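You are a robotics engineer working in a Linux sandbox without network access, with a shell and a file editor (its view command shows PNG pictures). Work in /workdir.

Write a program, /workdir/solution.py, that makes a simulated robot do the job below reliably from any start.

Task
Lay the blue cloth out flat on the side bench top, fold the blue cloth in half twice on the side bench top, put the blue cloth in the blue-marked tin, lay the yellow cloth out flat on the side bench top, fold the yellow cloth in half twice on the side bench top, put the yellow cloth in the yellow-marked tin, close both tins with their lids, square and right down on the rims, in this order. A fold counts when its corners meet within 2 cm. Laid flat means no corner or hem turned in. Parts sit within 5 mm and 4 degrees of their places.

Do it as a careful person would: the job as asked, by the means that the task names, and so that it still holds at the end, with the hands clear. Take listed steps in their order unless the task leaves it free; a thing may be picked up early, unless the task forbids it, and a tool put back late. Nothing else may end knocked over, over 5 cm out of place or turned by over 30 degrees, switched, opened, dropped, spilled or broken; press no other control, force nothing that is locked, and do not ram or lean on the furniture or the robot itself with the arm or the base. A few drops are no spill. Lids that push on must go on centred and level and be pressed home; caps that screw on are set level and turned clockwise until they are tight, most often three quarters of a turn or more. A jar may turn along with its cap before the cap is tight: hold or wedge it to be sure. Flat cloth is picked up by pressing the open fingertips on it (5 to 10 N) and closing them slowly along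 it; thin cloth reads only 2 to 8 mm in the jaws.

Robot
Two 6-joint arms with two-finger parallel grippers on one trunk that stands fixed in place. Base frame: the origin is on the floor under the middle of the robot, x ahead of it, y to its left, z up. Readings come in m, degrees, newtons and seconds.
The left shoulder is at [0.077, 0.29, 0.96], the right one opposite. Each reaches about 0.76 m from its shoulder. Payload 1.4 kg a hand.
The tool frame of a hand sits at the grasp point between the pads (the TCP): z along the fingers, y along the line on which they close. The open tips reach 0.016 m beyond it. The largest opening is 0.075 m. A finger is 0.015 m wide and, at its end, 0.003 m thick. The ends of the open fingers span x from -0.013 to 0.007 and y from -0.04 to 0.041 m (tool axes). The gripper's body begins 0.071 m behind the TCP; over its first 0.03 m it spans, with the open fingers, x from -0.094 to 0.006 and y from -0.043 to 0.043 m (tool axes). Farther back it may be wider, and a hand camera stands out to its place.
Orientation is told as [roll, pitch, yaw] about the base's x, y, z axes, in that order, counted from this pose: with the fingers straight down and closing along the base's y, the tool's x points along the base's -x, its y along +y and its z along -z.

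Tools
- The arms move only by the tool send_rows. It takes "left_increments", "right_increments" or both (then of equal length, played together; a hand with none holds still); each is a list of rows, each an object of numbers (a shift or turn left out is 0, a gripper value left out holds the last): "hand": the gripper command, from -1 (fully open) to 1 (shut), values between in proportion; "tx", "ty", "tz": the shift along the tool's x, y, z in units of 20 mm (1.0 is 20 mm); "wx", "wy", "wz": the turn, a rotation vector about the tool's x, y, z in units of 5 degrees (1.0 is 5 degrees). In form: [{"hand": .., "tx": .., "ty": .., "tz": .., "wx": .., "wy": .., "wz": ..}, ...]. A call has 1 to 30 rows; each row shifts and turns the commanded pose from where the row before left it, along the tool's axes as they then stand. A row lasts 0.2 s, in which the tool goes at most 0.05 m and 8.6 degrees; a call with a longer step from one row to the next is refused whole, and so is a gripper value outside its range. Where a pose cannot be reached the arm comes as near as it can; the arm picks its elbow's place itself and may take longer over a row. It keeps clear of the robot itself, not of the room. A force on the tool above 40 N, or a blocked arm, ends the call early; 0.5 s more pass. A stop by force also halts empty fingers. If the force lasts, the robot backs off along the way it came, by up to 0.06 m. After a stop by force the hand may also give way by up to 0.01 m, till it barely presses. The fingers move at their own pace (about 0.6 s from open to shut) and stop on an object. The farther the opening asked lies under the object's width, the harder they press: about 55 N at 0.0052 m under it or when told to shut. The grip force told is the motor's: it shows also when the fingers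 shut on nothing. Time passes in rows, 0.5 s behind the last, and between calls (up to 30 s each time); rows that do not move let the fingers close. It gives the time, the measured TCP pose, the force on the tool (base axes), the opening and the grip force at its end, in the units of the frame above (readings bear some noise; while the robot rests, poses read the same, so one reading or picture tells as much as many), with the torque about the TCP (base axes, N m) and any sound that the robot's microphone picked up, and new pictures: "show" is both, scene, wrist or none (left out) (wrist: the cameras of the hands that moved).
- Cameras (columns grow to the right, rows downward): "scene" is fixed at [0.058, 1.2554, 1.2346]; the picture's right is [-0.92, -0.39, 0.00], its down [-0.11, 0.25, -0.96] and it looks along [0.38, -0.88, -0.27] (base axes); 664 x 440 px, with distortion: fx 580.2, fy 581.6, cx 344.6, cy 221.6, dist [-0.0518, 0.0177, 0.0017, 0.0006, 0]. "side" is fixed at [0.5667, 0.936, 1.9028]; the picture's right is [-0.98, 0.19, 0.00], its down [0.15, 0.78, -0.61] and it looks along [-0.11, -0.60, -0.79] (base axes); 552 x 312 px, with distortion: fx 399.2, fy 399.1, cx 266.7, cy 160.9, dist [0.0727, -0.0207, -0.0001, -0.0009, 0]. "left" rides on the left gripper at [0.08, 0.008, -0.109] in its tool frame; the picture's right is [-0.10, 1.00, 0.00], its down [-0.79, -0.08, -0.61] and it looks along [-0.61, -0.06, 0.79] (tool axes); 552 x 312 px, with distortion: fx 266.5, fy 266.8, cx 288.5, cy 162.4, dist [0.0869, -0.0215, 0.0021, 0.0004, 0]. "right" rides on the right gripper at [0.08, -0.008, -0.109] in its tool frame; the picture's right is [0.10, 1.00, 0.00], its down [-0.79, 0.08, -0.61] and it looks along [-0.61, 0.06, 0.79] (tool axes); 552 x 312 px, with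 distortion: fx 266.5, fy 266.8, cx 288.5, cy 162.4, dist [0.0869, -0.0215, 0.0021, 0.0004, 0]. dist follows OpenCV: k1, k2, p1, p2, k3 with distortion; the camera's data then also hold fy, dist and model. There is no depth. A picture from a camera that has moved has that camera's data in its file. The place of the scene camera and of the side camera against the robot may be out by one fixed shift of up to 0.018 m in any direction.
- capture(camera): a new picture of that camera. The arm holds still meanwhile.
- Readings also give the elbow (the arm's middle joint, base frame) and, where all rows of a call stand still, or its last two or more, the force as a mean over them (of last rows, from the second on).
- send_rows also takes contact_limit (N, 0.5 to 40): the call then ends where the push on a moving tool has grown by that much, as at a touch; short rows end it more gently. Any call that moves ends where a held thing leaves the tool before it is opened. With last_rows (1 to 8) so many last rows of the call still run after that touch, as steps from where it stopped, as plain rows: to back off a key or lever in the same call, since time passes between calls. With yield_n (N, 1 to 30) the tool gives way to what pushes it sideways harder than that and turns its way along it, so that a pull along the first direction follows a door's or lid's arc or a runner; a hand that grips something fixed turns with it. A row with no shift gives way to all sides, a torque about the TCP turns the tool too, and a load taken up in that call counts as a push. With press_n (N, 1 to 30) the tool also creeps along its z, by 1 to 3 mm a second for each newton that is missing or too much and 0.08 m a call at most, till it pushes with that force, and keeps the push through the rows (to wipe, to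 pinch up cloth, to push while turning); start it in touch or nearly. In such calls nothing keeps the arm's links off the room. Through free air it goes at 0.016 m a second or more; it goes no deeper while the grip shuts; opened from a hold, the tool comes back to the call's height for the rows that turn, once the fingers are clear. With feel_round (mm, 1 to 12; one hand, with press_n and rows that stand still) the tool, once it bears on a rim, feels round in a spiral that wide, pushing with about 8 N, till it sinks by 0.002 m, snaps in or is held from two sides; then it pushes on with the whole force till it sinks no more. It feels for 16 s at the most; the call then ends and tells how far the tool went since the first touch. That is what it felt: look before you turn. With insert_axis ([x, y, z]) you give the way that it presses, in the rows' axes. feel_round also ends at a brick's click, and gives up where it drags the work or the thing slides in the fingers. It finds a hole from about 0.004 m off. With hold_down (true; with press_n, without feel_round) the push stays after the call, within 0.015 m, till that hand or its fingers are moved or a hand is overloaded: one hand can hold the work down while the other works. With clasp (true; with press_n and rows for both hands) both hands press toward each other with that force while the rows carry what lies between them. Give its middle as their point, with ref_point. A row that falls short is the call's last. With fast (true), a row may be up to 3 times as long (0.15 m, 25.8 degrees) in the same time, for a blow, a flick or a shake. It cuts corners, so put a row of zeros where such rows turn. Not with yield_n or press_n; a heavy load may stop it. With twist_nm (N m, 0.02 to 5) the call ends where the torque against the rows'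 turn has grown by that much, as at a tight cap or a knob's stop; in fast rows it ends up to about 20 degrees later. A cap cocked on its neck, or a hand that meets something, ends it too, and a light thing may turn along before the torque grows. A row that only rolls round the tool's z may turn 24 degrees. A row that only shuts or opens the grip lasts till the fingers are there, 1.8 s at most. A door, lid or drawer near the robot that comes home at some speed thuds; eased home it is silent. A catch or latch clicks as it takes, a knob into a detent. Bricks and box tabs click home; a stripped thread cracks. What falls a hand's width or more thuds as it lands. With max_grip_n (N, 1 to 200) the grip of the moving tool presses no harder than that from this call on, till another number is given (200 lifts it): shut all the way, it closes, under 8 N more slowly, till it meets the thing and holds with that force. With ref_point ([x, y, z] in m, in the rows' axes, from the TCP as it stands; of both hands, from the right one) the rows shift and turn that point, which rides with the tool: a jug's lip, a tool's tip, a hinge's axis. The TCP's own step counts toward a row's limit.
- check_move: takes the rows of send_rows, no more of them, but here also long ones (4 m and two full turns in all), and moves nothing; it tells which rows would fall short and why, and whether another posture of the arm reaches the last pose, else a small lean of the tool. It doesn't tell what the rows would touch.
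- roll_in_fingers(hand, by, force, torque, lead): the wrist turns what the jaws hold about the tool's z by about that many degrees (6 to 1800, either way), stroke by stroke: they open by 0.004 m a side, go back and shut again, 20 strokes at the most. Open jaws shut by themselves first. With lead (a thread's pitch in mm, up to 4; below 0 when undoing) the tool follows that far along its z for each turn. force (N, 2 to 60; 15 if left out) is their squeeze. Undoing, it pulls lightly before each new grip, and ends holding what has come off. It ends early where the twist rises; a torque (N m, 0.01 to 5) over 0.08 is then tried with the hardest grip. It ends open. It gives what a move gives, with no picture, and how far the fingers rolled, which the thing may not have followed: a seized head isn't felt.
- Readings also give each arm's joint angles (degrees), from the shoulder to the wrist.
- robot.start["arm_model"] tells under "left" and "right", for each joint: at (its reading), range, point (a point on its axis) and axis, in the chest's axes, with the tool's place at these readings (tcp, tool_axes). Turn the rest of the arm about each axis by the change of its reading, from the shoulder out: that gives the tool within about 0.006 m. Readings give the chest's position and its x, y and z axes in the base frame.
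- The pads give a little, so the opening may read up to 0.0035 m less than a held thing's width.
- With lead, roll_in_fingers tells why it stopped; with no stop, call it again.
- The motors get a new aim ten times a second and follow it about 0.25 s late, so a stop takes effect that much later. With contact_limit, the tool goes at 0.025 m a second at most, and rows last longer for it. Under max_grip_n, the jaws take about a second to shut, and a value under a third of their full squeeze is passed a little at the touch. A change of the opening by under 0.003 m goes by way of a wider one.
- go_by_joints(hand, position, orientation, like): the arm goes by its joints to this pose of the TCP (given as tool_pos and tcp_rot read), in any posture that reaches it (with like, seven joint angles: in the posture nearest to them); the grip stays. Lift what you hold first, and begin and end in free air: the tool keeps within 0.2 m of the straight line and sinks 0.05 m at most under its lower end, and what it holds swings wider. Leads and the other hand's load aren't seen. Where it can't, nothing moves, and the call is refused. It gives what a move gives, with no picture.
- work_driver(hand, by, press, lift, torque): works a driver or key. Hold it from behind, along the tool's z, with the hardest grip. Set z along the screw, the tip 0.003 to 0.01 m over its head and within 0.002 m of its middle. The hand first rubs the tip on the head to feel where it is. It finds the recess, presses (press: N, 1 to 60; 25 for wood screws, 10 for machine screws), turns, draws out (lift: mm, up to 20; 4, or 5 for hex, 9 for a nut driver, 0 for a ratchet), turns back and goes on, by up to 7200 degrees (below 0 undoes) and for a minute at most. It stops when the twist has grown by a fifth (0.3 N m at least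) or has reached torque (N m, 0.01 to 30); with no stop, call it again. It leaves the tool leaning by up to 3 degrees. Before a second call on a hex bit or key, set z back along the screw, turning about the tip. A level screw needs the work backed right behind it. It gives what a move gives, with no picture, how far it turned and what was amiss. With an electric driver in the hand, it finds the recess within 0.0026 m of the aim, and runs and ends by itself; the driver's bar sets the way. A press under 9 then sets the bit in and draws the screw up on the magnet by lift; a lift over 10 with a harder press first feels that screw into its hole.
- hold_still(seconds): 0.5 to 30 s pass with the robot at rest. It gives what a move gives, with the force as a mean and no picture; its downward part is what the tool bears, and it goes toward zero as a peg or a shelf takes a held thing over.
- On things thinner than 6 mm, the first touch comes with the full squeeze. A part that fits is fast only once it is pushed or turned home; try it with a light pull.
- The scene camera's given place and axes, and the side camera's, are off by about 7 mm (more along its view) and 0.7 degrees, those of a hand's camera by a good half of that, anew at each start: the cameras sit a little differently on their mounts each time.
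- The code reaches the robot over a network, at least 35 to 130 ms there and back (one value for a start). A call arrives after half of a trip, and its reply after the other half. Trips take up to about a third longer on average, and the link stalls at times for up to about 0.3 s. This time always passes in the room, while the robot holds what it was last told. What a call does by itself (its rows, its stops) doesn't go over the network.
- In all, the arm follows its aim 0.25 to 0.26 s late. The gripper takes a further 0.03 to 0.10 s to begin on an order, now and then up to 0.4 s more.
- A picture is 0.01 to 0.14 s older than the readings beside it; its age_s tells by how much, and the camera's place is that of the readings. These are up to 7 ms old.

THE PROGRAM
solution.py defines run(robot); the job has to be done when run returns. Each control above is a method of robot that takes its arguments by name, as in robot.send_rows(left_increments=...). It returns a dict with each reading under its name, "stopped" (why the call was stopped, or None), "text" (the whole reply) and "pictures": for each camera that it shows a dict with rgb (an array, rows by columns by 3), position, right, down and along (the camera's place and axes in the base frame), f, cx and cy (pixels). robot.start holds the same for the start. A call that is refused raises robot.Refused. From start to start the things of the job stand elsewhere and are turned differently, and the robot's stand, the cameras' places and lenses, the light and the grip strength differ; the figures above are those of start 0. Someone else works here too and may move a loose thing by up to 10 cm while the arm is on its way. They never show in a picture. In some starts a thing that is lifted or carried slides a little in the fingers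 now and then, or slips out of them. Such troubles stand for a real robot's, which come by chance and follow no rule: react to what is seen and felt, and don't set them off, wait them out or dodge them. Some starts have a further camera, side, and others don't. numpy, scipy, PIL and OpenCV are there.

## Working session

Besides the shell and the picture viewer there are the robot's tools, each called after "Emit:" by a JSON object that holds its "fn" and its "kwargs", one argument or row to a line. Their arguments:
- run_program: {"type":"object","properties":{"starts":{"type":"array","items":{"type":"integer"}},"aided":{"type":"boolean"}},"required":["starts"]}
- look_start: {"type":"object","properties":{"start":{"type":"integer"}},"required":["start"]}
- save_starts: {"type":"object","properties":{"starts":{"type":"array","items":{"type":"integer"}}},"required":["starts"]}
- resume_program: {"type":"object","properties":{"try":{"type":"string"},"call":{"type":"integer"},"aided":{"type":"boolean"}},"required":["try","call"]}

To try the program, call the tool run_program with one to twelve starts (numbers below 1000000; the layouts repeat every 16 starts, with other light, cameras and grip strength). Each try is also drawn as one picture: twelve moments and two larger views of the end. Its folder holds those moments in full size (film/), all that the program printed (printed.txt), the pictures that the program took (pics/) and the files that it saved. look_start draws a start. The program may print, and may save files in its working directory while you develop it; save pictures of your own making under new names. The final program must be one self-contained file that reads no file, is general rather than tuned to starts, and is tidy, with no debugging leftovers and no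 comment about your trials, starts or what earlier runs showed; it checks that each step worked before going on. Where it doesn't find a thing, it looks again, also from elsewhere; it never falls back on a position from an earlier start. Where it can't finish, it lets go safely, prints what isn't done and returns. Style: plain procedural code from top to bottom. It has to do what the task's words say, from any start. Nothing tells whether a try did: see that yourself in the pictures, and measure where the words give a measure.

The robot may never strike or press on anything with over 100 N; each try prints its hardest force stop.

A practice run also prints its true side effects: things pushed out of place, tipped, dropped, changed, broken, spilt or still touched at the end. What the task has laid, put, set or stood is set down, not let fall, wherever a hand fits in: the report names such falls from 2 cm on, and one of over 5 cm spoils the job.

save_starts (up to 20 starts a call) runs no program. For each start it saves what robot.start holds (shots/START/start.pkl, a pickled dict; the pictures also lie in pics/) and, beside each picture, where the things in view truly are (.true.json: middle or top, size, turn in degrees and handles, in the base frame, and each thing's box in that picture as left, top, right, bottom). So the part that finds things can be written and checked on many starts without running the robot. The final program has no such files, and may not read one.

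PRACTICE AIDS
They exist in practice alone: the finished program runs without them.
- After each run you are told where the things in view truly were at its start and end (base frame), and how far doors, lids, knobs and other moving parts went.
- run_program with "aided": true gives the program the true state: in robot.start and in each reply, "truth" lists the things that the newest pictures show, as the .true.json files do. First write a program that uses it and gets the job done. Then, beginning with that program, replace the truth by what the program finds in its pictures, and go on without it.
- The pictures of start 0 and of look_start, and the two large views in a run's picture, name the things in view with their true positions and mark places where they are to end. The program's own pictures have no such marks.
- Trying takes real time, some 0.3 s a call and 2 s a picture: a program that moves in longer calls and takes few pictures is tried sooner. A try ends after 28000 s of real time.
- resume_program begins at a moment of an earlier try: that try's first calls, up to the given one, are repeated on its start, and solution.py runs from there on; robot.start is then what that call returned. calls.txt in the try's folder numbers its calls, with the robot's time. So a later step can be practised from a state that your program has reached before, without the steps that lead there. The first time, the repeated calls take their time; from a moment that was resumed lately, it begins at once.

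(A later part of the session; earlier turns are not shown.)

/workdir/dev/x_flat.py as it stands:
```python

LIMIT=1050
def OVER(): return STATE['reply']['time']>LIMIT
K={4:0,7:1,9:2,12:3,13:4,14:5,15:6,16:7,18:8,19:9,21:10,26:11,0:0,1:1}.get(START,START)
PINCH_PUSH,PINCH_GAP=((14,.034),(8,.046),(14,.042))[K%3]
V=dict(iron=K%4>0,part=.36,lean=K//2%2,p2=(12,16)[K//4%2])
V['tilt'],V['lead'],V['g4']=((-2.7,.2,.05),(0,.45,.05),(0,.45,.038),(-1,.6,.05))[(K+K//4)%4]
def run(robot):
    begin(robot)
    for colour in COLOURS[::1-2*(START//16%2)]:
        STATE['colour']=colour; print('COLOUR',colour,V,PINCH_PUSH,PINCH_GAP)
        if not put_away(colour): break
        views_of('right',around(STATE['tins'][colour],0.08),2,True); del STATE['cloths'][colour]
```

```bash
cd /workdir/dev; wc -l p*.py rec.py x_flat.py; cat p1_arm.py
```

```text
   398 p1_arm.py
   311 p2_vision.py
   212 p3_cloth.py
   333 p4_hold.py
   223 p5_flat.py
   161 p6_fold.py
   232 p7_lids.py
    10 plot.py
   108 rec.py
    13 x_flat.py
  2001 total
"""Lay out two cloths, fold each twice, put each in its tin and close the tins.

A pose is (position, rotation matrix) of a tool in the base frame. Lengths are in
metres and angles in radians.
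"""
import itertools

import cv2
import numpy as np
from scipy import ndimage
from scipy.optimize import least_squares
from scipy.spatial.transform import Rotation

DEG = np.pi / 180
HANDS = ("left", "right")
OTHER = {"left": "right", "right": "left"}
SIDE = {"left": 1, "right": -1}
COLOURS = ("blue", "yellow")
UP = np.array([0.0, 0.0, 1.0])
FINGERS_DOWN = np.diag([-1.0, 1.0, -1.0])
OPEN = 0.075
TIP = np.array([0.002, 0.0, 0.014])  # between the fingertips, tool frame

# Joints: heading, shoulder, elbow, wrist pitch, wrist swing, roll.
JOINT_LOW = np.array([-140, -60, 42, -70, -84, -113]) * DEG  # a straighter elbow follows badly
JOINT_HIGH = np.array([140, 112, 155, 99, 84, 113]) * DEG
JOINT_FRICTION = np.array([0.3, 1.3, 0.75, 0.55, 0.55, 0.65]) * DEG
JOINT_PLAY = np.array([0.16, 0.08, 0.03, 0.03, 0.12, 0.15]) * DEG
JOINT_SAG = 0.07 * DEG  # per N m
JOINT_STIFFNESS = np.array([80, 80, 80, 12, 12, 12])  # N m per radian

# Balls (tool x, y, z, radius) that enclose a gripper with its camera.
HAND_BALLS = np.array([[-0.004, 0, 0.0, 0.016], [-0.03, 0.028, -0.046, 0.014], [-0.03, -0.028, -0.046, 0.014],
                       [-0.084, 0.034, -0.072, 0.013], [-0.084, -0.034, -0.072, 0.013],
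                       [-0.003, 0.036, -0.084, 0.012], [-0.003, -0.036, -0.084, 0.012], [-0.044, 0, -0.09, 0.035],
                       [-0.042, 0, -0.14, 0.033], [0.085, 0, -0.117, 0.018], [0.035, 0, -0.119, 0.012]])
ARM_ROOM = 0.028  # to be kept between the arms
CLEAR = 0.09  # a tool this high over the bench passes over all that is on it

ARMS = {}   # per hand: geometry, calibration and the state of its command
STATE = {}  # the robot, its last reply and what is known of the bench


# ---------------------------------------------------------------- geometry

def turn(vector):
    return cv2.Rodrigues(np.asarray(vector, float))[0]


def turn_of(matrix):
    return Rotation.from_matrix(matrix).as_rotvec()


def unit(vector):
    return vector / max(np.linalg.norm(vector), 1e-9)


def distance(a, b):
    return float(np.linalg.norm(np.asarray(a)[:2] - np.asarray(b)[:2]))


def heading(vector):
    return float(np.arctan2(vector[1], vector[0]))


def toward(angle):
    return np.array([np.cos(angle), np.sin(angle)])


def wrap(angle, period=2 * np.pi):
    return (angle + period / 2) % period - period / 2


def above(point, height):
    """The point at this height over the bench top."""
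    return np.array([point[0], point[1], STATE["bench_z"] + height])


def attitude(yaw, lean=0.0, lean_to=None):
    """Tool rotation: the camera faces yaw and the fingers point lean off the vertical toward lean_to."""
    lean_to = yaw if lean_to is None else lean_to
    return turn(lean * np.array([np.sin(lean_to), -np.cos(lean_to), 0])) @ turn(yaw * UP) @ FINGERS_DOWN


def yaw_of(rotation):
    return wrap(heading(rotation[:, 1]) - np.pi / 2)


def tip_pose(spot, height, rotation):
    return above(spot, height) - rotation @ TIP, rotation


def tip_of(pose):
    return pose[0] + pose[1] @ TIP


def leant(pose, lean, lean_to):
    """The pose tilted about its fingertips, so that the fingers point more toward lean_to."""
    rotation = turn(lean * np.array([np.sin(lean_to), -np.cos(lean_to), 0])) @ pose[1]
    return tip_of(pose) - rotation @ TIP, rotation


# ---------------------------------------------------------------- arm model

def read_pose(reply, hand):
    rotation = Rotation.from_euler("xyz", reply[hand + "_tcp_rot"], degrees=True).as_matrix()
    return np.array(reply[hand + "_tool_pos"]), rotation @ FINGERS_DOWN


def set_up(robot):
    STATE.clear()
    STATE.update(robot=robot, reply=robot.start, bench_z=robot.start["chest position"][2] - 0.23, far=np.inf,
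                 tins={}, lids={}, closed=[], cloths={}, tried=[], stretches=0, chance=np.random.default_rng(0))
    for hand in HANDS:
        model = robot.start["arm_model"][hand]
        point, axis = np.array(model["point"]), np.array(model["axis"])
        wrist = point[5] + axis[5] * ((point[6] - point[5]) @ axis[5])
        ARMS[hand] = dict(
            base=np.r_[point[0][:2], point[1][2]] + robot.start["chest position"],
            links=[distance(point[1], point[0]), np.linalg.norm(point[3] - point[1]),
                   np.linalg.norm(point[4] - point[3]), np.linalg.norm(wrist - point[4])],
            tcp=np.array(model["tool_axes"]) @ (model["tcp"] - wrist),
            offset=np.zeros(6), shift=np.zeros(3), lens_shift=np.zeros(3), lens_turn=np.zeros(3),
            command=read_pose(robot.start, hand), bias=np.zeros(6), going=np.zeros(6), gap=OPEN, adrift=False)
        ARMS[hand]["joints"] = solve(hand, ARMS[hand]["command"])


def chain(hand, joints):
    """Places of shoulder, elbow and both wrist joints, and the tool's pose, of the ideal arm."""
    arm = ARMS[hand]
    frame = turn(joints[0] * UP)
    places = [arm["base"] + frame[:, 0] * arm["links"][0]]
    for k in (1, 2, 3):
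        frame = frame @ turn([0, joints[k], 0])
        places.append(places[-1] + frame[:, 2] * arm["links"][k])
    frame = frame @ turn([joints[4], 0, 0]) @ turn(joints[5] * UP)
    return np.array(places), (places[-1] + frame @ arm["tcp"], frame)


def solve(hand, pose):
    """Joint angles of the ideal arm for a pose; the elbow is straight where the pose is too far."""
    arm = ARMS[hand]
    out, upper, fore, drop = arm["links"]
    wrist = pose[0] - pose[1] @ arm["tcp"] - arm["base"]
    local = turn(-heading(wrist) * UP) @ pose[1]
    pitch = np.arctan2(local[0, 2], local[2, 2]) % (2 * np.pi)
    r, z = np.hypot(wrist[0], wrist[1]) - out - drop * np.sin(pitch), wrist[2] - drop * np.cos(pitch)
    bend = np.arccos(np.clip((r * r + z * z - upper ** 2 - fore ** 2) / (2 * upper * fore), -1, 1))
    lift = np.arctan2(r, z) - np.arctan2(fore * np.sin(bend), upper + fore * np.cos(bend))
    return np.array([heading(wrist), lift, bend, pitch - lift - bend,
                     -np.arcsin(np.clip(local[1, 2], -1, 1)), np.arctan2(local[1, 0], local[1, 1])])


def give(hand, joints, force):
    """How far the joints give when the fingertips push with this force."""
    tips = [tip_of(chain(hand, joints + 0.001 * step)[1]) for step in np.vstack([np.zeros(6), np.eye(6)])]
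    return (np.array(tips[1:]) - tips[0]) @ force / 0.001 / JOINT_STIFFNESS


def sag(hand, joints):
    """How far the pitch joints give under the arm's own weight."""
    reach = np.array(ARMS[hand]["links"][1:]) * np.sin(np.cumsum(joints[1:4])) * [31, 19, 23]
    return JOINT_SAG * np.r_[0, np.cumsum(reach[::-1])[::-1], 0, 0]


def true_pose(hand, joints, going):
    """Where the tool really is at these joint readings, by the calibration."""
    arm = ARMS[hand]
    position, rotation = chain(hand, joints + arm["offset"] + sag(hand, joints) - JOINT_PLAY * going)[1]
    return position + arm["shift"], rotation


def joints_for(hand, pose):
    """The joint readings at which the tool really is at this pose."""
    joints = solve(hand, (pose[0] - ARMS[hand]["shift"], pose[1])) - ARMS[hand]["offset"]
    return joints - sag(hand, joints)


def measured(hand):
    return true_pose(hand, solve(hand, read_pose(STATE["reply"], hand)), ARMS[hand]["going"])


def aimed(hand):
    """The pose that the next path starts from: the measured one, or the aim of a tool that presses."""
    return true_pose(hand, ARMS[hand]["joints"], ARMS[hand]["going"])


def ball_centres(pose):
    return pose[0] + HAND_BALLS[:, :3] @ pose[1].T


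def leeway(hand, pose):
    """The smallest angle by which the joints stay in range and the gripper off the trunk, wall and bench."""
    joints = joints_for(hand, pose)
    x, y, z = (ball_centres(chain(hand, joints)[1]) - ARMS[hand]["base"]).T
    plate = np.hypot(np.maximum(x - 0.124, 0), np.maximum(np.abs(z + 0.138) - 0.036, 0))
    foot = np.sqrt(x * x + y * y + np.maximum(z, 0) ** 2) - 0.075
    x, _, z = ball_centres(pose).T
    bench = np.r_[1, z[1:] - min(STATE["bench_z"], z[0] - 0.012)]
    room = np.min([plate, foot, STATE["far"] - x, bench] - HAND_BALLS[:, 3])
    return min((joints - JOINT_LOW).min(), (JOINT_HIGH - joints).min(), room / 0.35)


def balls(hand, pose):
    """Centres and radii of balls that enclose the gripper, wrist and forearm."""
    places = chain(hand, solve(hand, pose))[0]
    motor = places[3] + np.r_[unit((places[3] - places[0])[:2]) * 0.05, 0]
    centres = np.vstack([ball_centres(pose), motor, places[3], places[2],
                         0.7 * places[2] + 0.3 * places[1], 0.4 * places[2] + 0.6 * places[1], places[1]])
    return centres, np.r_[HAND_BALLS[:, 3], 0.04, 0.035, 0.05, 0.055, 0.04, 0.065]


def clearance(poses):
    """The room between the two arms; a hand that is not named stays where it is."""
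    (a, ra), (b, rb) = (balls(hand, poses.get(hand) or aimed(hand)) for hand in HANDS)
    return (np.linalg.norm(a[:, None] - b, axis=2) - ra[:, None] - rb).min()


# ---------------------------------------------------------------- motion

def steps_between(a, b, stride, swing=6 * DEG):
    return int(np.ceil(max(np.linalg.norm(b[0] - a[0]) / stride, np.linalg.norm(turn_of(a[1].T @ b[1])) / swing, 1)))


def straight(a, b, count):
    """count poses from a (left out) to b."""
    swing = turn_of(a[1].T @ b[1])
    return [(a[0] + (b[0] - a[0]) * k / count, a[1] @ turn(swing * k / count)) for k in range(1, count + 1)]


def command_for(hand, pose, force):
    """The command that takes the tool on to pose and pushes with the force there; every joint is led by its friction."""
    arm = ARMS[hand]
    joints = joints_for(hand, pose)
    change = joints + JOINT_PLAY * arm["going"] - arm["joints"]
    arm["going"] = np.clip(arm["going"] + change / (0.12 * DEG), -1, 1)
    arm["joints"] = joints + JOINT_PLAY * arm["going"]
    led = arm["joints"] + arm["bias"] + JOINT_FRICTION * arm["going"]
    if force.any():
        led += give(hand, joints, force)
    return chain(hand, np.clip(led, JOINT_LOW - np.array([2, 2, 25, 2, 2, 2]) * DEG, JOINT_HIGH + 2 * DEG))[1]


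def row_to(hand, command, gap):
    position, rotation = ARMS[hand]["command"]
    values = np.r_[rotation.T @ (command[0] - position) / 0.02, turn_of(rotation.T @ command[1]) / (5 * DEG),
                   np.clip(1 - 2 * gap / OPEN, -1, 1)]
    ARMS[hand].update(command=command, gap=gap)
    return dict(zip(("tx", "ty", "tz", "wx", "wy", "wz", "hand"), map(float, values.round(6))))


def cut_short():
    """Why the last call didn't take the tools to their aims, or None."""
    return STATE["reply"]["stopped"] or ("out of reach" if "out of reach" in STATE["reply"]["text"] else None)


def take_reading(hand):
    """Learn how far the resting arm lies off its command; start afresh if the command was cut short."""
    arm = ARMS[hand]
    pose = read_pose(STATE["reply"], hand)
    arm["joints"] = solve(hand, pose)
    arm["bias"] = solve(hand, arm["command"]) - arm["joints"] - JOINT_FRICTION * arm["going"]
    if cut_short() or np.abs(arm["bias"]).max() > 6 * DEG:
        arm.update(command=pose, bias=np.zeros(6), going=np.zeros(6), adrift=True)


def item(values, k):
    values = np.atleast_1d(values)
    return values[min(k, len(values) - 1)]


def play(paths, gaps=None, push=0, slants=None, rest=0, free=True, **options):
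    """Run the hands along paths of poses, one pose a row.

    Each hand's gap, and the downward push in newtons, is one value or one for each pose.
    A hand's slant is the sideways force (x, y) for each newton of push.
    free says that nothing holds the tools back at the end. Returns False if the robot stopped early.
    """
    count = max(len(path) for path in paths.values())
    rows, pace = {hand: [] for hand in paths}, 3 if options.get("fast") else 1
    for k in range(count + rest):
        commands = {hand: command_for(hand, path[min(k, len(path) - 1)], item(push, k) * np.r_[(slants or {}).get(hand, [0, 0]), -1])
                    for hand, path in paths.items()}
        parts = max(steps_between(ARMS[hand]["command"], commands[hand], 0.049 * pace, 8.4 * DEG * pace) for hand in paths)
        for hand in paths:
            gap = item((gaps or {}).get(hand, ARMS[hand]["gap"]), k)
            for part in straight(ARMS[hand]["command"], commands[hand], parts):
                rows[hand].append(row_to(hand, part, gap))
    for first in range(0, len(next(iter(rows.values()))), 30):
        batch = {hand + "_increments": rows[hand][first:first + 30] for hand in paths}
        STATE["reply"] = STATE["robot"].send_rows(**batch, **options)
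        if cut_short():
            print("move cut short:", cut_short())
            break
    if free or cut_short():
        for hand in paths:
            take_reading(hand)
    return not cut_short()


def move(goals, stride=0.035, **options):
    """Move the tools in straight lines; they arrive together."""
    count = max(steps_between(aimed(hand), goal, stride) for hand, goal in goals.items())
    return play({hand: straight(aimed(hand), goal, count) for hand, goal in goals.items()}, **options)


def settle(goals, within=0.001):
    """Correct what friction has left of the way to the goals."""
    for _ in range(3):
        off = {hand: goal for hand, goal in goals.items() if steps_between(measured(hand), goal, within, within * 8) > 1}
        if not off:
            break
        move(off, rest=2)


def rise(hands, height, **options):
    """Lift the tools straight up to at least this height over the bench, leaning as the wrists need it."""
    goals = {}
    for hand in hands:
        position, rotation = measured(hand)
        if position[2] < STATE["bench_z"] + height - 0.005:
            goals[hand] = within_reach(hand, (above(position, height), rotation))
    return move(goals, **options) if goals else True


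def within_reach(hand, pose):
    """The pose, leant toward or away from the shoulder as far as is needed to reach it."""
    tried = []
    for lean in sorted(range(-40, 80, 2), key=abs):
        option = leant(pose, lean * DEG, heading(pose[0] - ARMS[hand]["base"]))
        tried.append((leeway(hand, option), option))
        if tried[-1][0] > DEG:
            break
    return max(tried, key=lambda each: each[0])[1]


def apart(poses):
    """The poses within reach; two hands lean away from each other as far as they need to."""
    way = heading(tip_of(poses["right"]) - tip_of(poses["left"])) if len(poses) == 2 else 0
    for lean in np.arange(0, 45, 3) * DEG:
        option = {hand: within_reach(hand, leant(pose, SIDE[hand] * lean, way)) for hand, pose in poses.items()}
        if len(poses) == 1 or clearance(option) > ARM_ROOM:
            break
    return option


def joint_path(hand, goal):
    """Poses along an even turn of all joints to goal, kept above the lower of its two ends."""
    first, last = joints_for(hand, aimed(hand)), joints_for(hand, goal)
    count = max(steps_between(aimed(hand), goal, 0.04, 7 * DEG), int(np.abs(last - first).max() / (9 * DEG)))
    floor = min(aimed(hand)[0][2], goal[0][2])
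    path = [true_pose(hand, first + (last - first) * k / count, 0) for k in range(1, count + 1)]
    return [within_reach(hand, (np.r_[position[:2], max(position[2], floor)], rotation))
            for position, rotation in path[:-1]] + [goal]


def rest_pose(hand):
    base = ARMS[hand]["base"]
    return base + [0.26, SIDE[hand] * 0.1, -0.01], attitude(SIDE[hand] * 10 * DEG, 8 * DEG)


def regain(hand):
    """Give an empty hand whose command was cut short a known one again."""
    arm = ARMS[hand]
    position, rotation = chain(hand, joints_for(hand, within_reach(hand, measured(hand))))[1]
    angles = Rotation.from_matrix(rotation @ FINGERS_DOWN).as_euler("xyz", degrees=True)
    try:
        STATE["reply"] = STATE["robot"].go_by_joints(hand=hand, position=position.tolist(), orientation=angles.tolist())
    except STATE["robot"].Refused:
        return
    arm.update(command=(position, rotation), going=np.zeros(6), adrift=False)
    take_reading(hand)


def travel(goals, **options):
    """Go through free air to the goals; an empty hand that is in the way makes room first."""
    rise(goals, CLEAR)
    for hand in goals:
        if ARMS[hand]["adrift"]:
            regain(hand)
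    paths = {hand: joint_path(hand, goal) for hand, goal in goals.items()}
    count = max(len(path) for path in paths.values())
    room = min(clearance({hand: path[min(k, len(path) - 1)] for hand, path in paths.items()}) for k in range(count))
    if room < min(ARM_ROOM, clearance({}) - 0.002):
        idle = [hand for hand in HANDS if hand not in goals and ARMS[hand]["gap"] > 0]
        rise(idle, CLEAR)
        move({hand: aside(hand, aimed(hand)) for hand in idle or goals})
        play({hand: joint_path(hand, rest_pose(hand) if idle else aside(hand, goals[hand])) for hand in idle or goals})
        paths = {hand: joint_path(hand, goal) for hand, goal in goals.items()}
    return play(paths, **options)


def aside(hand, pose):
    return within_reach(hand, (pose[0] + [0, SIDE[hand] * 0.09, 0.01], pose[1]))


def park(hands=HANDS):
    travel({hand: rest_pose(hand) for hand in hands}, gaps={hand: OPEN for hand in hands})
```

```bash
cd /workdir/dev; cat p2_vision.py p3_cloth.py
```

```text
# ---------------------------------------------------------------- cameras

def mount(hand):
    """A hand camera's nominal place and axes (right, down, along) in its tool frame."""
    s = SIDE[hand]
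    axes = np.array([[-0.0975 * s, -0.7871, -0.609], [0.9952, -0.0771 * s, -0.0597 * s], [0.0, -0.612, 0.7909]])
    return np.array([0.0801, 0.0079 * s, -0.1094]), Rotation.from_matrix(axes).as_matrix()


def lens_pose(hand, pose):
    """The calibrated camera's place and axes when the tool is at pose."""
    place, axes = mount(hand)
    return pose[0] + pose[1] @ (place + ARMS[hand]["lens_shift"]), pose[1] @ turn(ARMS[hand]["lens_turn"]) @ axes


def place_view(view):
    view["tool"] = true_pose(view["hand"], view["joints"], view["going"])
    view["place"], view["axes"] = lens_pose(view["hand"], view["tool"])


def look(hand):
    """A new picture of a hand's camera, with its calibrated pose."""
    view = dict(STATE["robot"].capture(camera=hand)["pictures"][hand])
    place, axes = mount(hand)
    rotation = Rotation.from_matrix(np.array([view["right"], view["down"], view["along"]]).T @ axes.T).as_matrix()
    view.update(hand=hand, going=ARMS[hand]["going"], gap=STATE["reply"][hand + "_finger_gap"],
                joints=solve(hand, (view["position"] - rotation @ place, rotation)),
                fy=view.get("fy", view["f"]), dist=np.array(view.get("dist", np.zeros(5)), float))
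    place_view(view)
    return view


def project(view, points):
    """Pixels (column, row) of points in the base frame."""
    local = (np.asarray(points) - view["place"]) @ view["axes"]
    depth = np.maximum(local[..., 2], 1e-3)
    x, y = local[..., 0] / depth, local[..., 1] / depth
    k1, k2, p1, p2, k3 = view["dist"]
    r = np.minimum(x * x + y * y, 2.5)
    gain = 1 + r * (k1 + r * (k2 + r * k3))
    cross = np.clip(x * y, -2, 2)
    return np.stack([view["f"] * (x * gain + 2 * p1 * cross + p2 * (r + 2 * np.minimum(x * x, 2.5))) + view["cx"],
                     view["fy"] * (y * gain + p1 * (r + 2 * np.minimum(y * y, 2.5)) + 2 * p2 * cross) + view["cy"]], -1)


def rays(view, pixels):
    """Directions of pixels in the camera's own axes."""
    matrix = np.array([[view["f"], 0, view["cx"]], [0, view["fy"], view["cy"]], [0, 0, 1]])
    flat = cv2.undistortPoints(np.asarray(pixels, float).reshape(-1, 1, 2), matrix, view["dist"]).reshape(-1, 2)
    return np.c_[flat, np.ones(len(flat))]


def on_level(view, pixels, height=0.0):
    """x and y at which the pixels' rays meet the level at this height over the bench."""
    ways = rays(view, pixels) @ view["axes"].T
    reach = (STATE["bench_z"] + height - view["place"][2]) / np.minimum(ways[:, 2], -0.05)
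    return view["place"][:2] + ways[:, :2] * reach[:, None]


def sample(view, image, points):
    """The image's values at an array of points (rows, columns, 3); zero outside the picture."""
    pixels = np.clip(project(view, points), -1e4, 1e4).astype(np.float32)
    return cv2.remap(image.astype(np.float32, copy=False), pixels[..., 0], pixels[..., 1], cv2.INTER_LINEAR)


def grid(middle, half, step, height=0.0):
    """Points of a level square, x down the rows and y along the columns."""
    ticks = np.arange(-half, half, step)
    return np.stack(np.broadcast_arrays(middle[0] + ticks[:, None], middle[1] + ticks, STATE["bench_z"] + height), -1)


def box(size):
    return np.ones((size, size), np.uint8)


def closed(mask, size):
    return cv2.morphologyEx(mask.astype(np.uint8), cv2.MORPH_CLOSE, box(size)) > 0


def opened(mask, size):
    return cv2.morphologyEx(mask.astype(np.uint8), cv2.MORPH_OPEN, box(size)) > 0


def shrunk(mask, size):
    return cv2.erode(mask.astype(np.uint8), box(size)) > 0


def grown(mask, size):
    return cv2.dilate(mask.astype(np.uint8), box(size)) > 0


def blobs(mask, smallest):
    """Masks of the connected patches of at least that many pixels, the largest first."""
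    count, labels, stats, _ = cv2.connectedComponentsWithStats(mask.astype(np.uint8))
    order = sorted(range(1, count), key=lambda k: -stats[k, cv2.CC_STAT_AREA])
    return [labels == k for k in order if stats[k, cv2.CC_STAT_AREA] >= smallest]


def tint(view, name):
    """Mask of the blue, yellow or wood-coloured pixels, by colour ratios."""
    red, green, blue = np.moveaxis(np.log(cv2.GaussianBlur(view["rgb"].astype(np.float32), (0, 0), 0.8) + 4), 2, 0)
    if name == "blue":
        return blue - red > 0.45
    if name == "yellow":
        return (green - blue > 0.85) & (red - green < 0.5)
    return (red - blue > 0.3) & (green - blue < 0.7) & (red - green > 0.1)


def viewing_pose(hand, target, reach, rotation, row=-0.33):
    """The pose with this rotation whose camera sees the target from reach away, over the fingertips."""
    place, axes = lens_pose(hand, (np.zeros(3), rotation))
    return target - reach * unit(axes @ [0, row, 1]) - place, rotation


# ---------------------------------------------------------------- calibration

TIPS = np.array([[0.005, -0.0395, 0.014], [0.005, 0.0395, 0.014]])  # of the open fingers, tool frame
PATCH, PATCH_STEP = 10, 0.0015
DOUBT = np.r_[np.array([1, 1, 1, 2, 2, 3]) * DEG, [0.006] * 3, [0.005] * 3, [0.4 * DEG] * 3]


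def find_lettering(view, colour):
    """The pixel in the middle of the black word on a tin's label, or None."""
    points = grid(on_level(view, [view["cx"], view["cy"] / 2])[0], 0.45, 0.002)
    bright = sample(view, view["rgb"].max(2), points)
    label = shrunk(closed(sample(view, tint(view, colour), points) > 0.5, 17), 3)
    ink = (bright < 0.65 * cv2.morphologyEx(bright, cv2.MORPH_CLOSE, box(9))) & label
    for word in blobs(closed(ink, 7), 200):
        (column, row), sides, _ = cv2.minAreaRect(cv2.findNonZero(word.astype(np.uint8)))
        short, long = np.sort(sides) * 0.002
        if 0.058 < long < 0.088 and 0.02 < short < 0.04 and label[grown(word, 7)].mean() > 0.97:
            return project(view, points[0, 0] + [row * 0.002, column * 0.002, 0])
    return None


def find_fingertips(hand, views):
    """Note the mask of the open fingers, which stay dark in all views; return the rays of their tips."""
    lightest = np.percentile([view["rgb"][..., 0] / view["rgb"][..., 0].mean() for view in views], 75, axis=0)
    lightest = cv2.GaussianBlur(lightest.astype(np.float32), (0, 0), 0.7)
    view, tips, mask = views[0], [], np.zeros(lightest.shape, bool)
    for tip in TIPS:
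        column, row = project(view, view["tool"][0] + view["tool"][1] @ tip).astype(int)
        near = lightest[row - 40:row + 60, column - 45:column + 45]
        level = (np.percentile(near, 4) + np.percentile(near, 70)) / 2
        rows, columns = np.nonzero(blobs(near < level, 1)[0])
        top = rows < rows.min() + 3
        tips.append([column - 45 + columns[top].mean(), row - 40 + rows[top].mean() - 1.5])
        mask |= lightest < level
    ARMS[hand]["fingers"] = np.any([part for part in blobs(mask, 500) if part[-1].any()], axis=0)
    ARMS[hand]["lens"] = {key: view[key] for key in ("f", "fy", "cx", "cy", "dist")}
    return rays(view, tips)


def match_patches(views, middle, search):
    """Sightings (view, mark, ray, weight) of patches of wood grain and of the labels, and the marks' heights."""
    points = grid(middle, 0.4, PATCH_STEP)
    maps, usable, on_label = [], [], 0
    for view in views:
        grey = sample(view, cv2.GaussianBlur(np.log(view["rgb"].mean(2) + 5), (0, 0), 0.7), points)
        maps.append(grey - cv2.GaussianBlur(grey, (0, 0), 3))
        wood = shrunk(closed(sample(view, tint(view, "wood"), points) > 0.5, 7), 2 * PATCH + 9)
        label = shrunk(closed(sample(view, tint(view, "blue") | tint(view, "yellow"), points) > 0.5, 21), 2 * PATCH + 3)
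        off_tins = np.min([np.abs(points[..., :2] - tin).max(2) for tin in STATE["tins"].values()], axis=0)
        on_label = off_tins < 0.05
        steep = np.linalg.norm(points - view["place"], axis=2) < 2 * (view["place"][2] - STATE["bench_z"])
        usable.append(steep & ((wood & (off_tins > 0.135)) | (label & on_label)))
    maps, usable = np.array(maps), np.array(usable)
    mean = ((maps * usable).sum(0) / np.maximum(usable.sum(0), 3)).astype(np.float32)
    edge = PATCH + search + 1
    shared = np.pad((usable.sum(0) >= 3)[edge:-edge, edge:-edge], edge).astype(np.uint8)
    marks = cv2.goodFeaturesToTrack(np.clip(mean, -0.08, 0.08), 160, 0.001, 16, mask=shared, blockSize=7)
    sightings, heights = [], []
    for column, row in [] if marks is None else marks[:, 0].astype(int):
        seen = np.nonzero(usable[:, row, column])[0]
        ranges = np.array([np.linalg.norm(views[k]["place"] - points[row, column]) for k in seen])
        areas = maps[seen, row - edge + 1:row + edge, column - edge + 1:column + edge]
        pattern = np.average(areas[:, search:-search, search:-search], 0, ranges ** -6).astype(np.float32)
        for k, area, reach in zip(seen, areas, ranges):
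            score = cv2.matchTemplate(area, pattern, cv2.TM_CCOEFF_NORMED)
            _, best, _, (j, i) = cv2.minMaxLoc(score)
            if best < 0.6 or min(i, j) == 0 or max(i, j) == 2 * search:
                continue
            n = score[i - 1:i + 2, j - 1:j + 2].astype(float)
            mixed = (n[0, 2] + n[2, 0] - n[0, 0] - n[2, 2]) / 4
            peak = np.array([[2 * best - n[0, 1] - n[2, 1], mixed], [mixed, 2 * best - n[1, 0] - n[1, 2]]])
            weak, strong = np.linalg.eigvalsh(peak)
            if weak > 1e-3:
                off = np.linalg.solve(peak, [n[2, 1] - n[0, 1], n[1, 2] - n[1, 0]]) / 2 + [i - search, j - search]
                pixel = project(views[k], points[row, column] + np.r_[off * PATCH_STEP, 0])
                sightings.append((k, len(heights), rays(views[k], pixel)[0], peak / strong / max(reach, 0.25) / 0.004))
        heights.append(0.003 * on_label[row, column])
    return sightings, heights


def adjust(views, tips, sightings, heights):
    """Fit both arms' errors and the bench's height so that all views agree; return the typical misfit."""
    which, mark, ray, weight = (np.array(column) for column in zip(*sightings))
    heights, squared = np.array(heights), weight @ weight
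    drop = np.array([view["place"][2] - STATE["bench_z"] for view in views])[which]
    names = ("offset", "shift", "lens_shift", "lens_turn")

    def misfit(values):
        STATE["bench_z"] = values[-1] / 100
        out = [values[:-1]]
        for hand, errors in zip(HANDS, values[:-1].reshape(2, -1) * DOUBT):
            ARMS[hand].update(zip(names, np.split(errors, [6, 9, 12])))
            place, axes = lens_pose(hand, (np.zeros(3), np.eye(3)))
            local = (TIPS - place) @ axes
            out.append((local / local[:, 2:] - tips[hand])[:, :2].ravel() / 0.0015)
        for view in views:
            place_view(view)
        place = np.array([view["place"] for view in views])[which]
        way = np.einsum("nij,nj->ni", np.array([view["axes"] for view in views])[which], ray)
        fall = place[:, 2] - STATE["bench_z"] - heights[mark]
        spot = place[:, :2] - way[:, :2] * (fall / way[:, 2])[:, None]
        total, pull = np.tile(np.eye(2) * 1e-6, (len(heights), 1, 1)), np.zeros((len(heights), 2))
        np.add.at(total, mark, squared)
        np.add.at(pull, mark, np.einsum("nij,nj->ni", squared, spot))
        agreed = np.linalg.solve(total, pull[..., None])[..., 0]
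        off = (np.einsum("nij,nj->ni", weight, spot - agreed[mark]) * (drop / fall)[:, None]).ravel()
        return np.concatenate(out + [off / (1 + (off / 0.7) ** 2) ** 0.25])

    first = np.concatenate([np.concatenate([ARMS[hand][name] for name in names]) / DOUBT for hand in HANDS])
    best = least_squares(misfit, np.r_[first, STATE["bench_z"] * 100], max_nfev=15).x
    return np.median(np.linalg.norm(misfit(best)[-2 * len(which):].reshape(-1, 2), axis=1))


def calibration_poses(hand, targets, count, rng):
    """Poses that see the targets with joints as different as can be, in an order that is short to travel."""
    poses = []
    for _ in range(6000):
        target = above(targets[rng.integers(len(targets))] + rng.uniform(-0.04, 0.04, 2), 0)
        rotation = attitude(rng.uniform(-np.pi, np.pi), rng.uniform(0, 45 * DEG), rng.uniform(-np.pi, np.pi))
        pose = viewing_pose(hand, target, rng.uniform(0.24, 0.42), rotation)
        if 0.1 < pose[0][2] - STATE["bench_z"] and unit(target - lens_pose(hand, pose)[0])[2] < -0.6 \
                and leeway(hand, pose) > 5 * DEG and clearance({hand: pose}) > 0.06:
            centres, radii = balls(hand, pose)
            if (centres[:, 0] + radii).max() < targets[:, 0].max() + 0.2 \
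                    and (centres[:, 2] - radii).min() > STATE["bench_z"] + 0.08:
                poses.append(pose)
        if len(poses) == 120:
            break
    joints = np.array([solve(hand, pose) for pose in poses]) * [1.5, 1.5, 1, 1, 2, 0.6]
    chosen = [0]
    while len(chosen) < count:
        chosen.append(int(np.linalg.norm(joints[:, None] - joints[chosen], axis=2).min(1).argmax()))
    return [poses[k] for k in sorted(chosen, key=lambda k: joints[k, 5])]


def note_labels(views):
    """Put each tin where the views saw its label's word; return those sightings."""
    sightings = []
    for mark, colour in enumerate(COLOURS):
        spots = []
        for k, view in enumerate(views):
            pixel = find_lettering(view, colour)
            if pixel is not None:
                spots.append(on_level(view, pixel)[0])
                sightings.append((k, mark, rays(view, pixel)[0], np.eye(2) / 0.002))
        if spots:
            STATE["tins"][colour] = np.median(spots, axis=0)
    return sightings


def calibrate():
    """Look at the bench from many postures and work out the errors of joints and cameras."""
    rng = np.random.default_rng(0)
    views = []
    for yaw, out in ((0, 0.24), (-35, 0.24), (-15, 0.32), (-55, 0.3), (30, 0.26)):
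        travel({hand: within_reach(hand, (ARMS[hand]["base"] + np.r_[toward(SIDE[hand] * yaw * DEG / 2) * out, 0.02],
                                          attitude(SIDE[hand] * yaw * DEG))) for hand in HANDS}, rest=2)
        views += [look(hand) for hand in HANDS]
        note_labels(views[-2:])
        if len(STATE["tins"]) == 2 and len(views) >= 4:
            break
    if len(STATE["tins"]) < 2:
        return False
    for _ in range(3):
        tins = np.mean(list(STATE["tins"].values()), axis=0)
        for hand in HANDS:
            park([OTHER[hand]])
            targets = tins + ([[0, 0.06], [-0.03, 0.2], [0, 0.32]] if hand == "left" else [[0, 0], [0.05, 0.05], [-0.03, 0.2]])
            for pose in calibration_poses(hand, targets, 13, rng):
                travel({hand: pose}, rest=3)
                views.append(look(hand))
        tips = {hand: find_fingertips(hand, [view for view in views if view["hand"] == hand]) for hand in HANDS}
        if fit_views(views, tips):
            STATE["survey"] = views
            return True
        views = []
    return False


def fit_views(views, tips):
    """Calibrate roughly on the labels, then finely on the wood grain."""
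    for _ in range(2):
        sightings = note_labels(views)
        if len(sightings) < 10:
            return False
        adjust(views, tips, sightings, [0.003, 0.003])
    for search in (6, 4, 3):
        note_labels(views)
        sightings, heights = match_patches(views, np.mean(list(STATE["tins"].values()), axis=0) + [0, 0.2], search)
        if len(sightings) < 100:
            return False
        misfit = adjust(views, tips, sightings, heights)
    note_labels(views)
    print(f"calibrated on {len(sightings)} sightings, misfit {misfit:.2f}, bench top at {STATE['bench_z']:.3f}")
    return misfit < 0.8


# ---------------------------------------------------------------- seeing cloth

CLOTH = 0.235  # side of a cloth
TIN, TIN_HEIGHT = 0.168, 0.04
MAP_STEP = 0.001
SEAM = {"blue": 0.04, "yellow": 0.025}  # least contrast of the seam along a hem


def cloth_pixels(view, colour):
    """Mask of the pixels that are more than half cloth of this colour."""
    red, green, blue = np.moveaxis(np.log(cv2.GaussianBlur(view["rgb"].astype(np.float32), (0, 0), 0.8) + 4), 2, 0)
    if colour == "blue":
        return (blue - red > 0.03) & grown(opened(tint(view, colour), 2), 3)
    wood = np.median(np.r_[0.3, (green - blue)[tint(view, "wood")][::10]])
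    return (green - blue > wood + 0.24) & grown(opened(tint(view, colour), 2), 13)


def cloth_and_ground(view, colour, inside_tin=False):
    """Masks of the pixels that show this cloth and of those that show what it lies on."""
    clear = ~grown(ARMS[view["hand"]]["fingers"], 7)
    own = cloth_pixels(view, colour)
    ground = grown(opened((tint(view, "wood") | tint(view, COLOURS[colour == "blue"])) & ~own, 2), 5) | inside_tin
    return own & clear, ground & ~own & clear


def in_tins(points, margin):
    """Mask of the points that lie over a tin or within the margin of one."""
    a, b = STATE["tins"].values()
    along = unit(b - a)
    off = points[..., :2] - (a + b) / 2
    return (np.abs(off @ along) < (distance(a, b) + TIN) / 2 + margin) & (np.abs(off @ [-along[1], along[0]]) < TIN / 2 + margin)


def find_bench(views):
    """Note the bench's nearest and farthest x."""
    points = grid(np.mean(list(STATE["tins"].values()), axis=0) + [0, 0.1], 0.45, 0.004)
    wood = sum(sample(view, tint(view, "wood"), points) for view in views)
    seen = sum(sample(view, ~ARMS[view["hand"]]["fingers"], points) for view in views)
    top = blobs(opened((wood > 0.6 * seen) & (seen > 1.5), 3), 1)[0]
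    rows = np.nonzero(top.sum(1) > 20)[0]
    STATE["near"], STATE["far"] = points[rows[0], 0, 0], points[rows[-1], 0, 0]


def cloth_shape(views, colour, middle, half=0.26, height=0.001, step=MAP_STEP, inside_tin=False):
    """The cloth's footprint as the views agree on it, or None."""
    points = grid(middle, half, step, height)
    cloth, bare = np.sum([[sample(view, mask, points) for mask in cloth_and_ground(view, colour, inside_tin)] for view in views], axis=0)
    share = cloth / np.maximum(cloth + bare, 0.9)
    mask = cv2.GaussianBlur(share, (0, 0), 0.8) > 1 - 0.5 / np.sqrt(np.maximum(cloth + bare, 1))
    parts = blobs(closed(mask, 3) & (in_tins(points, 0.0) == inside_tin), 0.0008 / step ** 2)
    if not parts:
        return None
    contour = max(cv2.findContours(parts[0].astype(np.uint8), cv2.RETR_EXTERNAL, cv2.CHAIN_APPROX_NONE)[0], key=len)[:, 0]
    ring = ndimage.gaussian_filter1d(points[contour[:, 1], contour[:, 0], :2], 1.0, axis=0, mode="wrap")
    ring = np.vstack([ring, ring[:1]])
    length = np.r_[0, np.cumsum(np.linalg.norm(np.diff(ring, axis=0), axis=1))]
    outline = np.stack([np.interp(np.arange(0, length[-1], 0.001), length, ring[:, k]) for k in (0, 1)], -1)
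    filled = ndimage.binary_fill_holes(parts[0])
    return dict(outline=outline, points=points[..., :2], mask=filled, area=filled.sum() * step ** 2,
                middle=points[filled][:, :2].mean(0), bare=bare)


def cross(a, b):
    return a[..., 0] * b[..., 1] - a[..., 1] * b[..., 0]


def fit_line(points):
    """A point on the best line, its direction from the first point to the last, and the scatter about it."""
    middle = points.mean(0)
    way = np.linalg.svd(points - middle, full_matrices=False)[2][0]
    return middle, way * np.sign(way @ (points[-1] - points[0])), cross(points - middle, way).std()


def meeting(a, b):
    """Where two lines (point, direction) meet."""
    return a[0] + a[1] * cross(b[0] - a[0], b[1]) / (cross(a[1], b[1]) or 1e-9)


def along_ring(values, width, axis=0):
    return ndimage.gaussian_filter1d(np.asarray(values, float), width, axis=axis, mode="wrap")


def stitch_brightness(view, colour):
    """A picture in which the pale thread stands out from the cloth."""
    return np.log(view["rgb"] @ ([0.6, 0.4, 0.0] if colour == "blue" else [0.0, 0.3, 0.7]) + 5)


def stitching(view, colour, outline):
    """For each point of the outline, the contrast of a hem's seam just inside it, and how well the view shows that."""
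    tangent = np.roll(outline, -4, 0) - np.roll(outline, 4, 0)
    inward = np.c_[-tangent[:, 1], tangent[:, 0], np.zeros(len(outline))] / np.linalg.norm(tangent, axis=1)[:, None]
    points = np.c_[outline, np.full(len(outline), STATE["bench_z"] + 0.001)]
    depths = np.arange(-0.008, 0.008, 0.0005)[:, None, None]
    cloth = cloth_pixels(view, colour)
    edge = along_ring(0.008 - sample(view, cloth, points + depths * inward).sum(0) * 0.0005, 2)
    across = points + (depths + 0.006 + edge[:, None]) * inward
    shown = sample(view, ~grown(ARMS[view["hand"]]["fingers"], 5), across).min(0) * (np.abs(edge) < 0.007)
    profile = along_ring(sample(view, stitch_brightness(view, colour), across), 4, axis=1)
    ridge = (profile[11:19] - np.maximum(profile[6:14], profile[16:24])).max(0)
    way = view["place"] - points
    return ridge, ndimage.minimum_filter1d(shown, 13, mode="wrap") * way[:, 2] * 0.25 ** 3 / (way * way).sum(1) ** 2


def read_hems(shape, views, colour):
    """Mark the points of the outline that are hem and not fold."""
    ridge, weight = np.array([stitching(view, colour, shape["outline"]) for view in views]).transpose(1, 0, 2)
    shape["views"], shape["shown"] = views, weight.sum(0)
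    shape["seam"] = (np.clip(ridge / SEAM[colour], -1, 3) * weight).sum(0) / (shape["shown"] + 0.01)
    shape["hem"] = shape["seam"] > 0.8


def find_vertices(shape):
    """Indices of the outline's kinks, and the angle by which it turns left at each of its points."""
    outline = shape["outline"]
    ahead, behind = np.roll(outline, -12, 0) - outline, outline - np.roll(outline, 12, 0)
    bend = along_ring(np.arctan2(cross(behind, ahead), (ahead * behind).sum(1)), 1)
    size = np.abs(bend)
    return np.nonzero((size > 35 * DEG) & (size == ndimage.maximum_filter1d(size, 17, mode="wrap")))[0], bend


def find_corners(shape):
    """Indices of the cloth's own corners on the outline: two hems meet there at about a right angle."""
    vertices, bend = find_vertices(shape)
    return [k for k in vertices if 60 * DEG < bend[k] < 112 * DEG
            and all(shape["hem"].take(k + way * np.arange(8, 20), mode="wrap").mean() > 0.5 for way in (1, -1))]


def find_hems(shape):
    """Stretches (first index, last index) of the outline that run along one hem."""
    count = len(shape["outline"])
    hem = ndimage.grey_closing(shape["hem"].astype(np.uint8), 19, mode="wrap") > 0
    hem[find_vertices(shape)[0]] = False
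    breaks = np.nonzero(~hem)[0]
    return [(first, last) for first, last in zip(breaks, np.roll(breaks, -1)) if (last - first) % count > 30]


def plan_views(hand, targets, count, sharp):
    """Poses from which the hand's camera sees the targets steeply and from different sides; sharp asks for near ones."""
    rng = STATE["chance"]
    middle = (targets.min(0) + targets.max(0)) / 2
    points = np.c_[targets, np.full(len(targets), STATE["bench_z"])]
    out = heading(middle - ARMS[hand]["base"][:2])
    clear = np.pad(~grown(ARMS[hand]["fingers"], 25)[12:-12, 12:-12], 12).astype(np.float32)
    options = []
    for _ in range(2500):
        aim = above(middle + rng.uniform(0, 0.7) * (targets[rng.integers(len(targets))] - middle), 0)
        upright = aim, attitude(out + rng.uniform(-100, 100) * DEG, rng.uniform(-36, 10) * DEG)
        rotation = leant(upright, max(rng.uniform(-20, 45), 0) * DEG, out)[1]
        pose = viewing_pose(hand, aim, rng.uniform(0.21, 0.45), rotation, rng.uniform(-0.36, -0.2))
        if pose[0][2] < STATE["bench_z"] + CLEAR + 0.005 or leeway(hand, pose) < 2.5 * DEG:
            continue
        view = dict(ARMS[hand]["lens"])
        view["place"], view["axes"] = lens_pose(hand, pose)
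        reach = np.linalg.norm(view["place"] - points, axis=1)
        steep = (view["place"][2] - aim[2]) / reach
        options.append((pose, view["place"], sample(view, clear, points[None])[0] * steep * (0.21 / reach) ** (1.5 if sharp else 0.3)))
        if len(options) == 250:
            break
    poses, places, wanted = [], [], np.ones(len(targets))
    for _ in range(count if options else 0):
        pose, place, seen = max(options, key=lambda o: (o[2] @ wanted) * (0.1 + min([0.12] + [distance(o[1], p) for p in places])))
        poses.append(pose)
        places.append(place)
        wanted *= np.exp(-2.5 * seen)
    poses.sort(key=lambda pose: solve(hand, pose)[5])
    return poses if ARMS[hand]["joints"][5] < 0 else poses[::-1]


def views_of(hand, targets, count, sharp=False):
    return [look(hand) for pose in plan_views(hand, targets, count, sharp) if travel({hand: pose}, gaps={hand: OPEN}, rest=2)]


def around(middle, radius):
    return np.array([middle[:2] + radius * toward(angle) for angle in np.arange(0, 360, 20) * DEG])


def survey_cloth(colour, height=0.001):
    """Look at the cloth until all of its outline has been seen from close by."""
    targets, views, shape = STATE["cloths"][colour], [], None
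    for count in (2, 3, 2, 2):
        views += views_of("left", targets, count, shape is not None)
        middle, rough = (targets.mean(0), True) if shape is None else (shape["middle"], False)
        shape = cloth_shape(views, colour, middle, height=height) if views else None
        if shape is None:
            search_bench()
            targets = STATE["cloths"][colour]
            continue
        read_hems(shape, views, colour)
        STATE["cloths"][colour] = targets = shape["outline"][::20]
        if not rough:
            targets = shape["outline"][shape["shown"] < 0.05][::8]
            if len(targets) < 8:
                break
    return shape


def find_cloths(views):
    """Note roughly where the cloths lie."""
    middle = np.mean(list(STATE["tins"].values()), axis=0)
    for colour in COLOURS:
        shape = cloth_shape(views, colour, middle + [0, 0.35], 0.5, 0.01, 0.004)
        if shape is not None:
            STATE["cloths"][colour] = shape["outline"][::25]


def search_bench():
    """Sweep the left hand's camera along the bench for the cloths."""
    x = (STATE["near"] + STATE["far"]) / 2
    y = max(tin[1] for tin in STATE["tins"].values())
    find_cloths([view for spot in ([x - 0.1, y + 0.3], [x - 0.1, y + 0.52], [x + 0.08, y + 0.5])
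                 for view in views_of("left", around(np.array(spot), 0.15), 1)])
```

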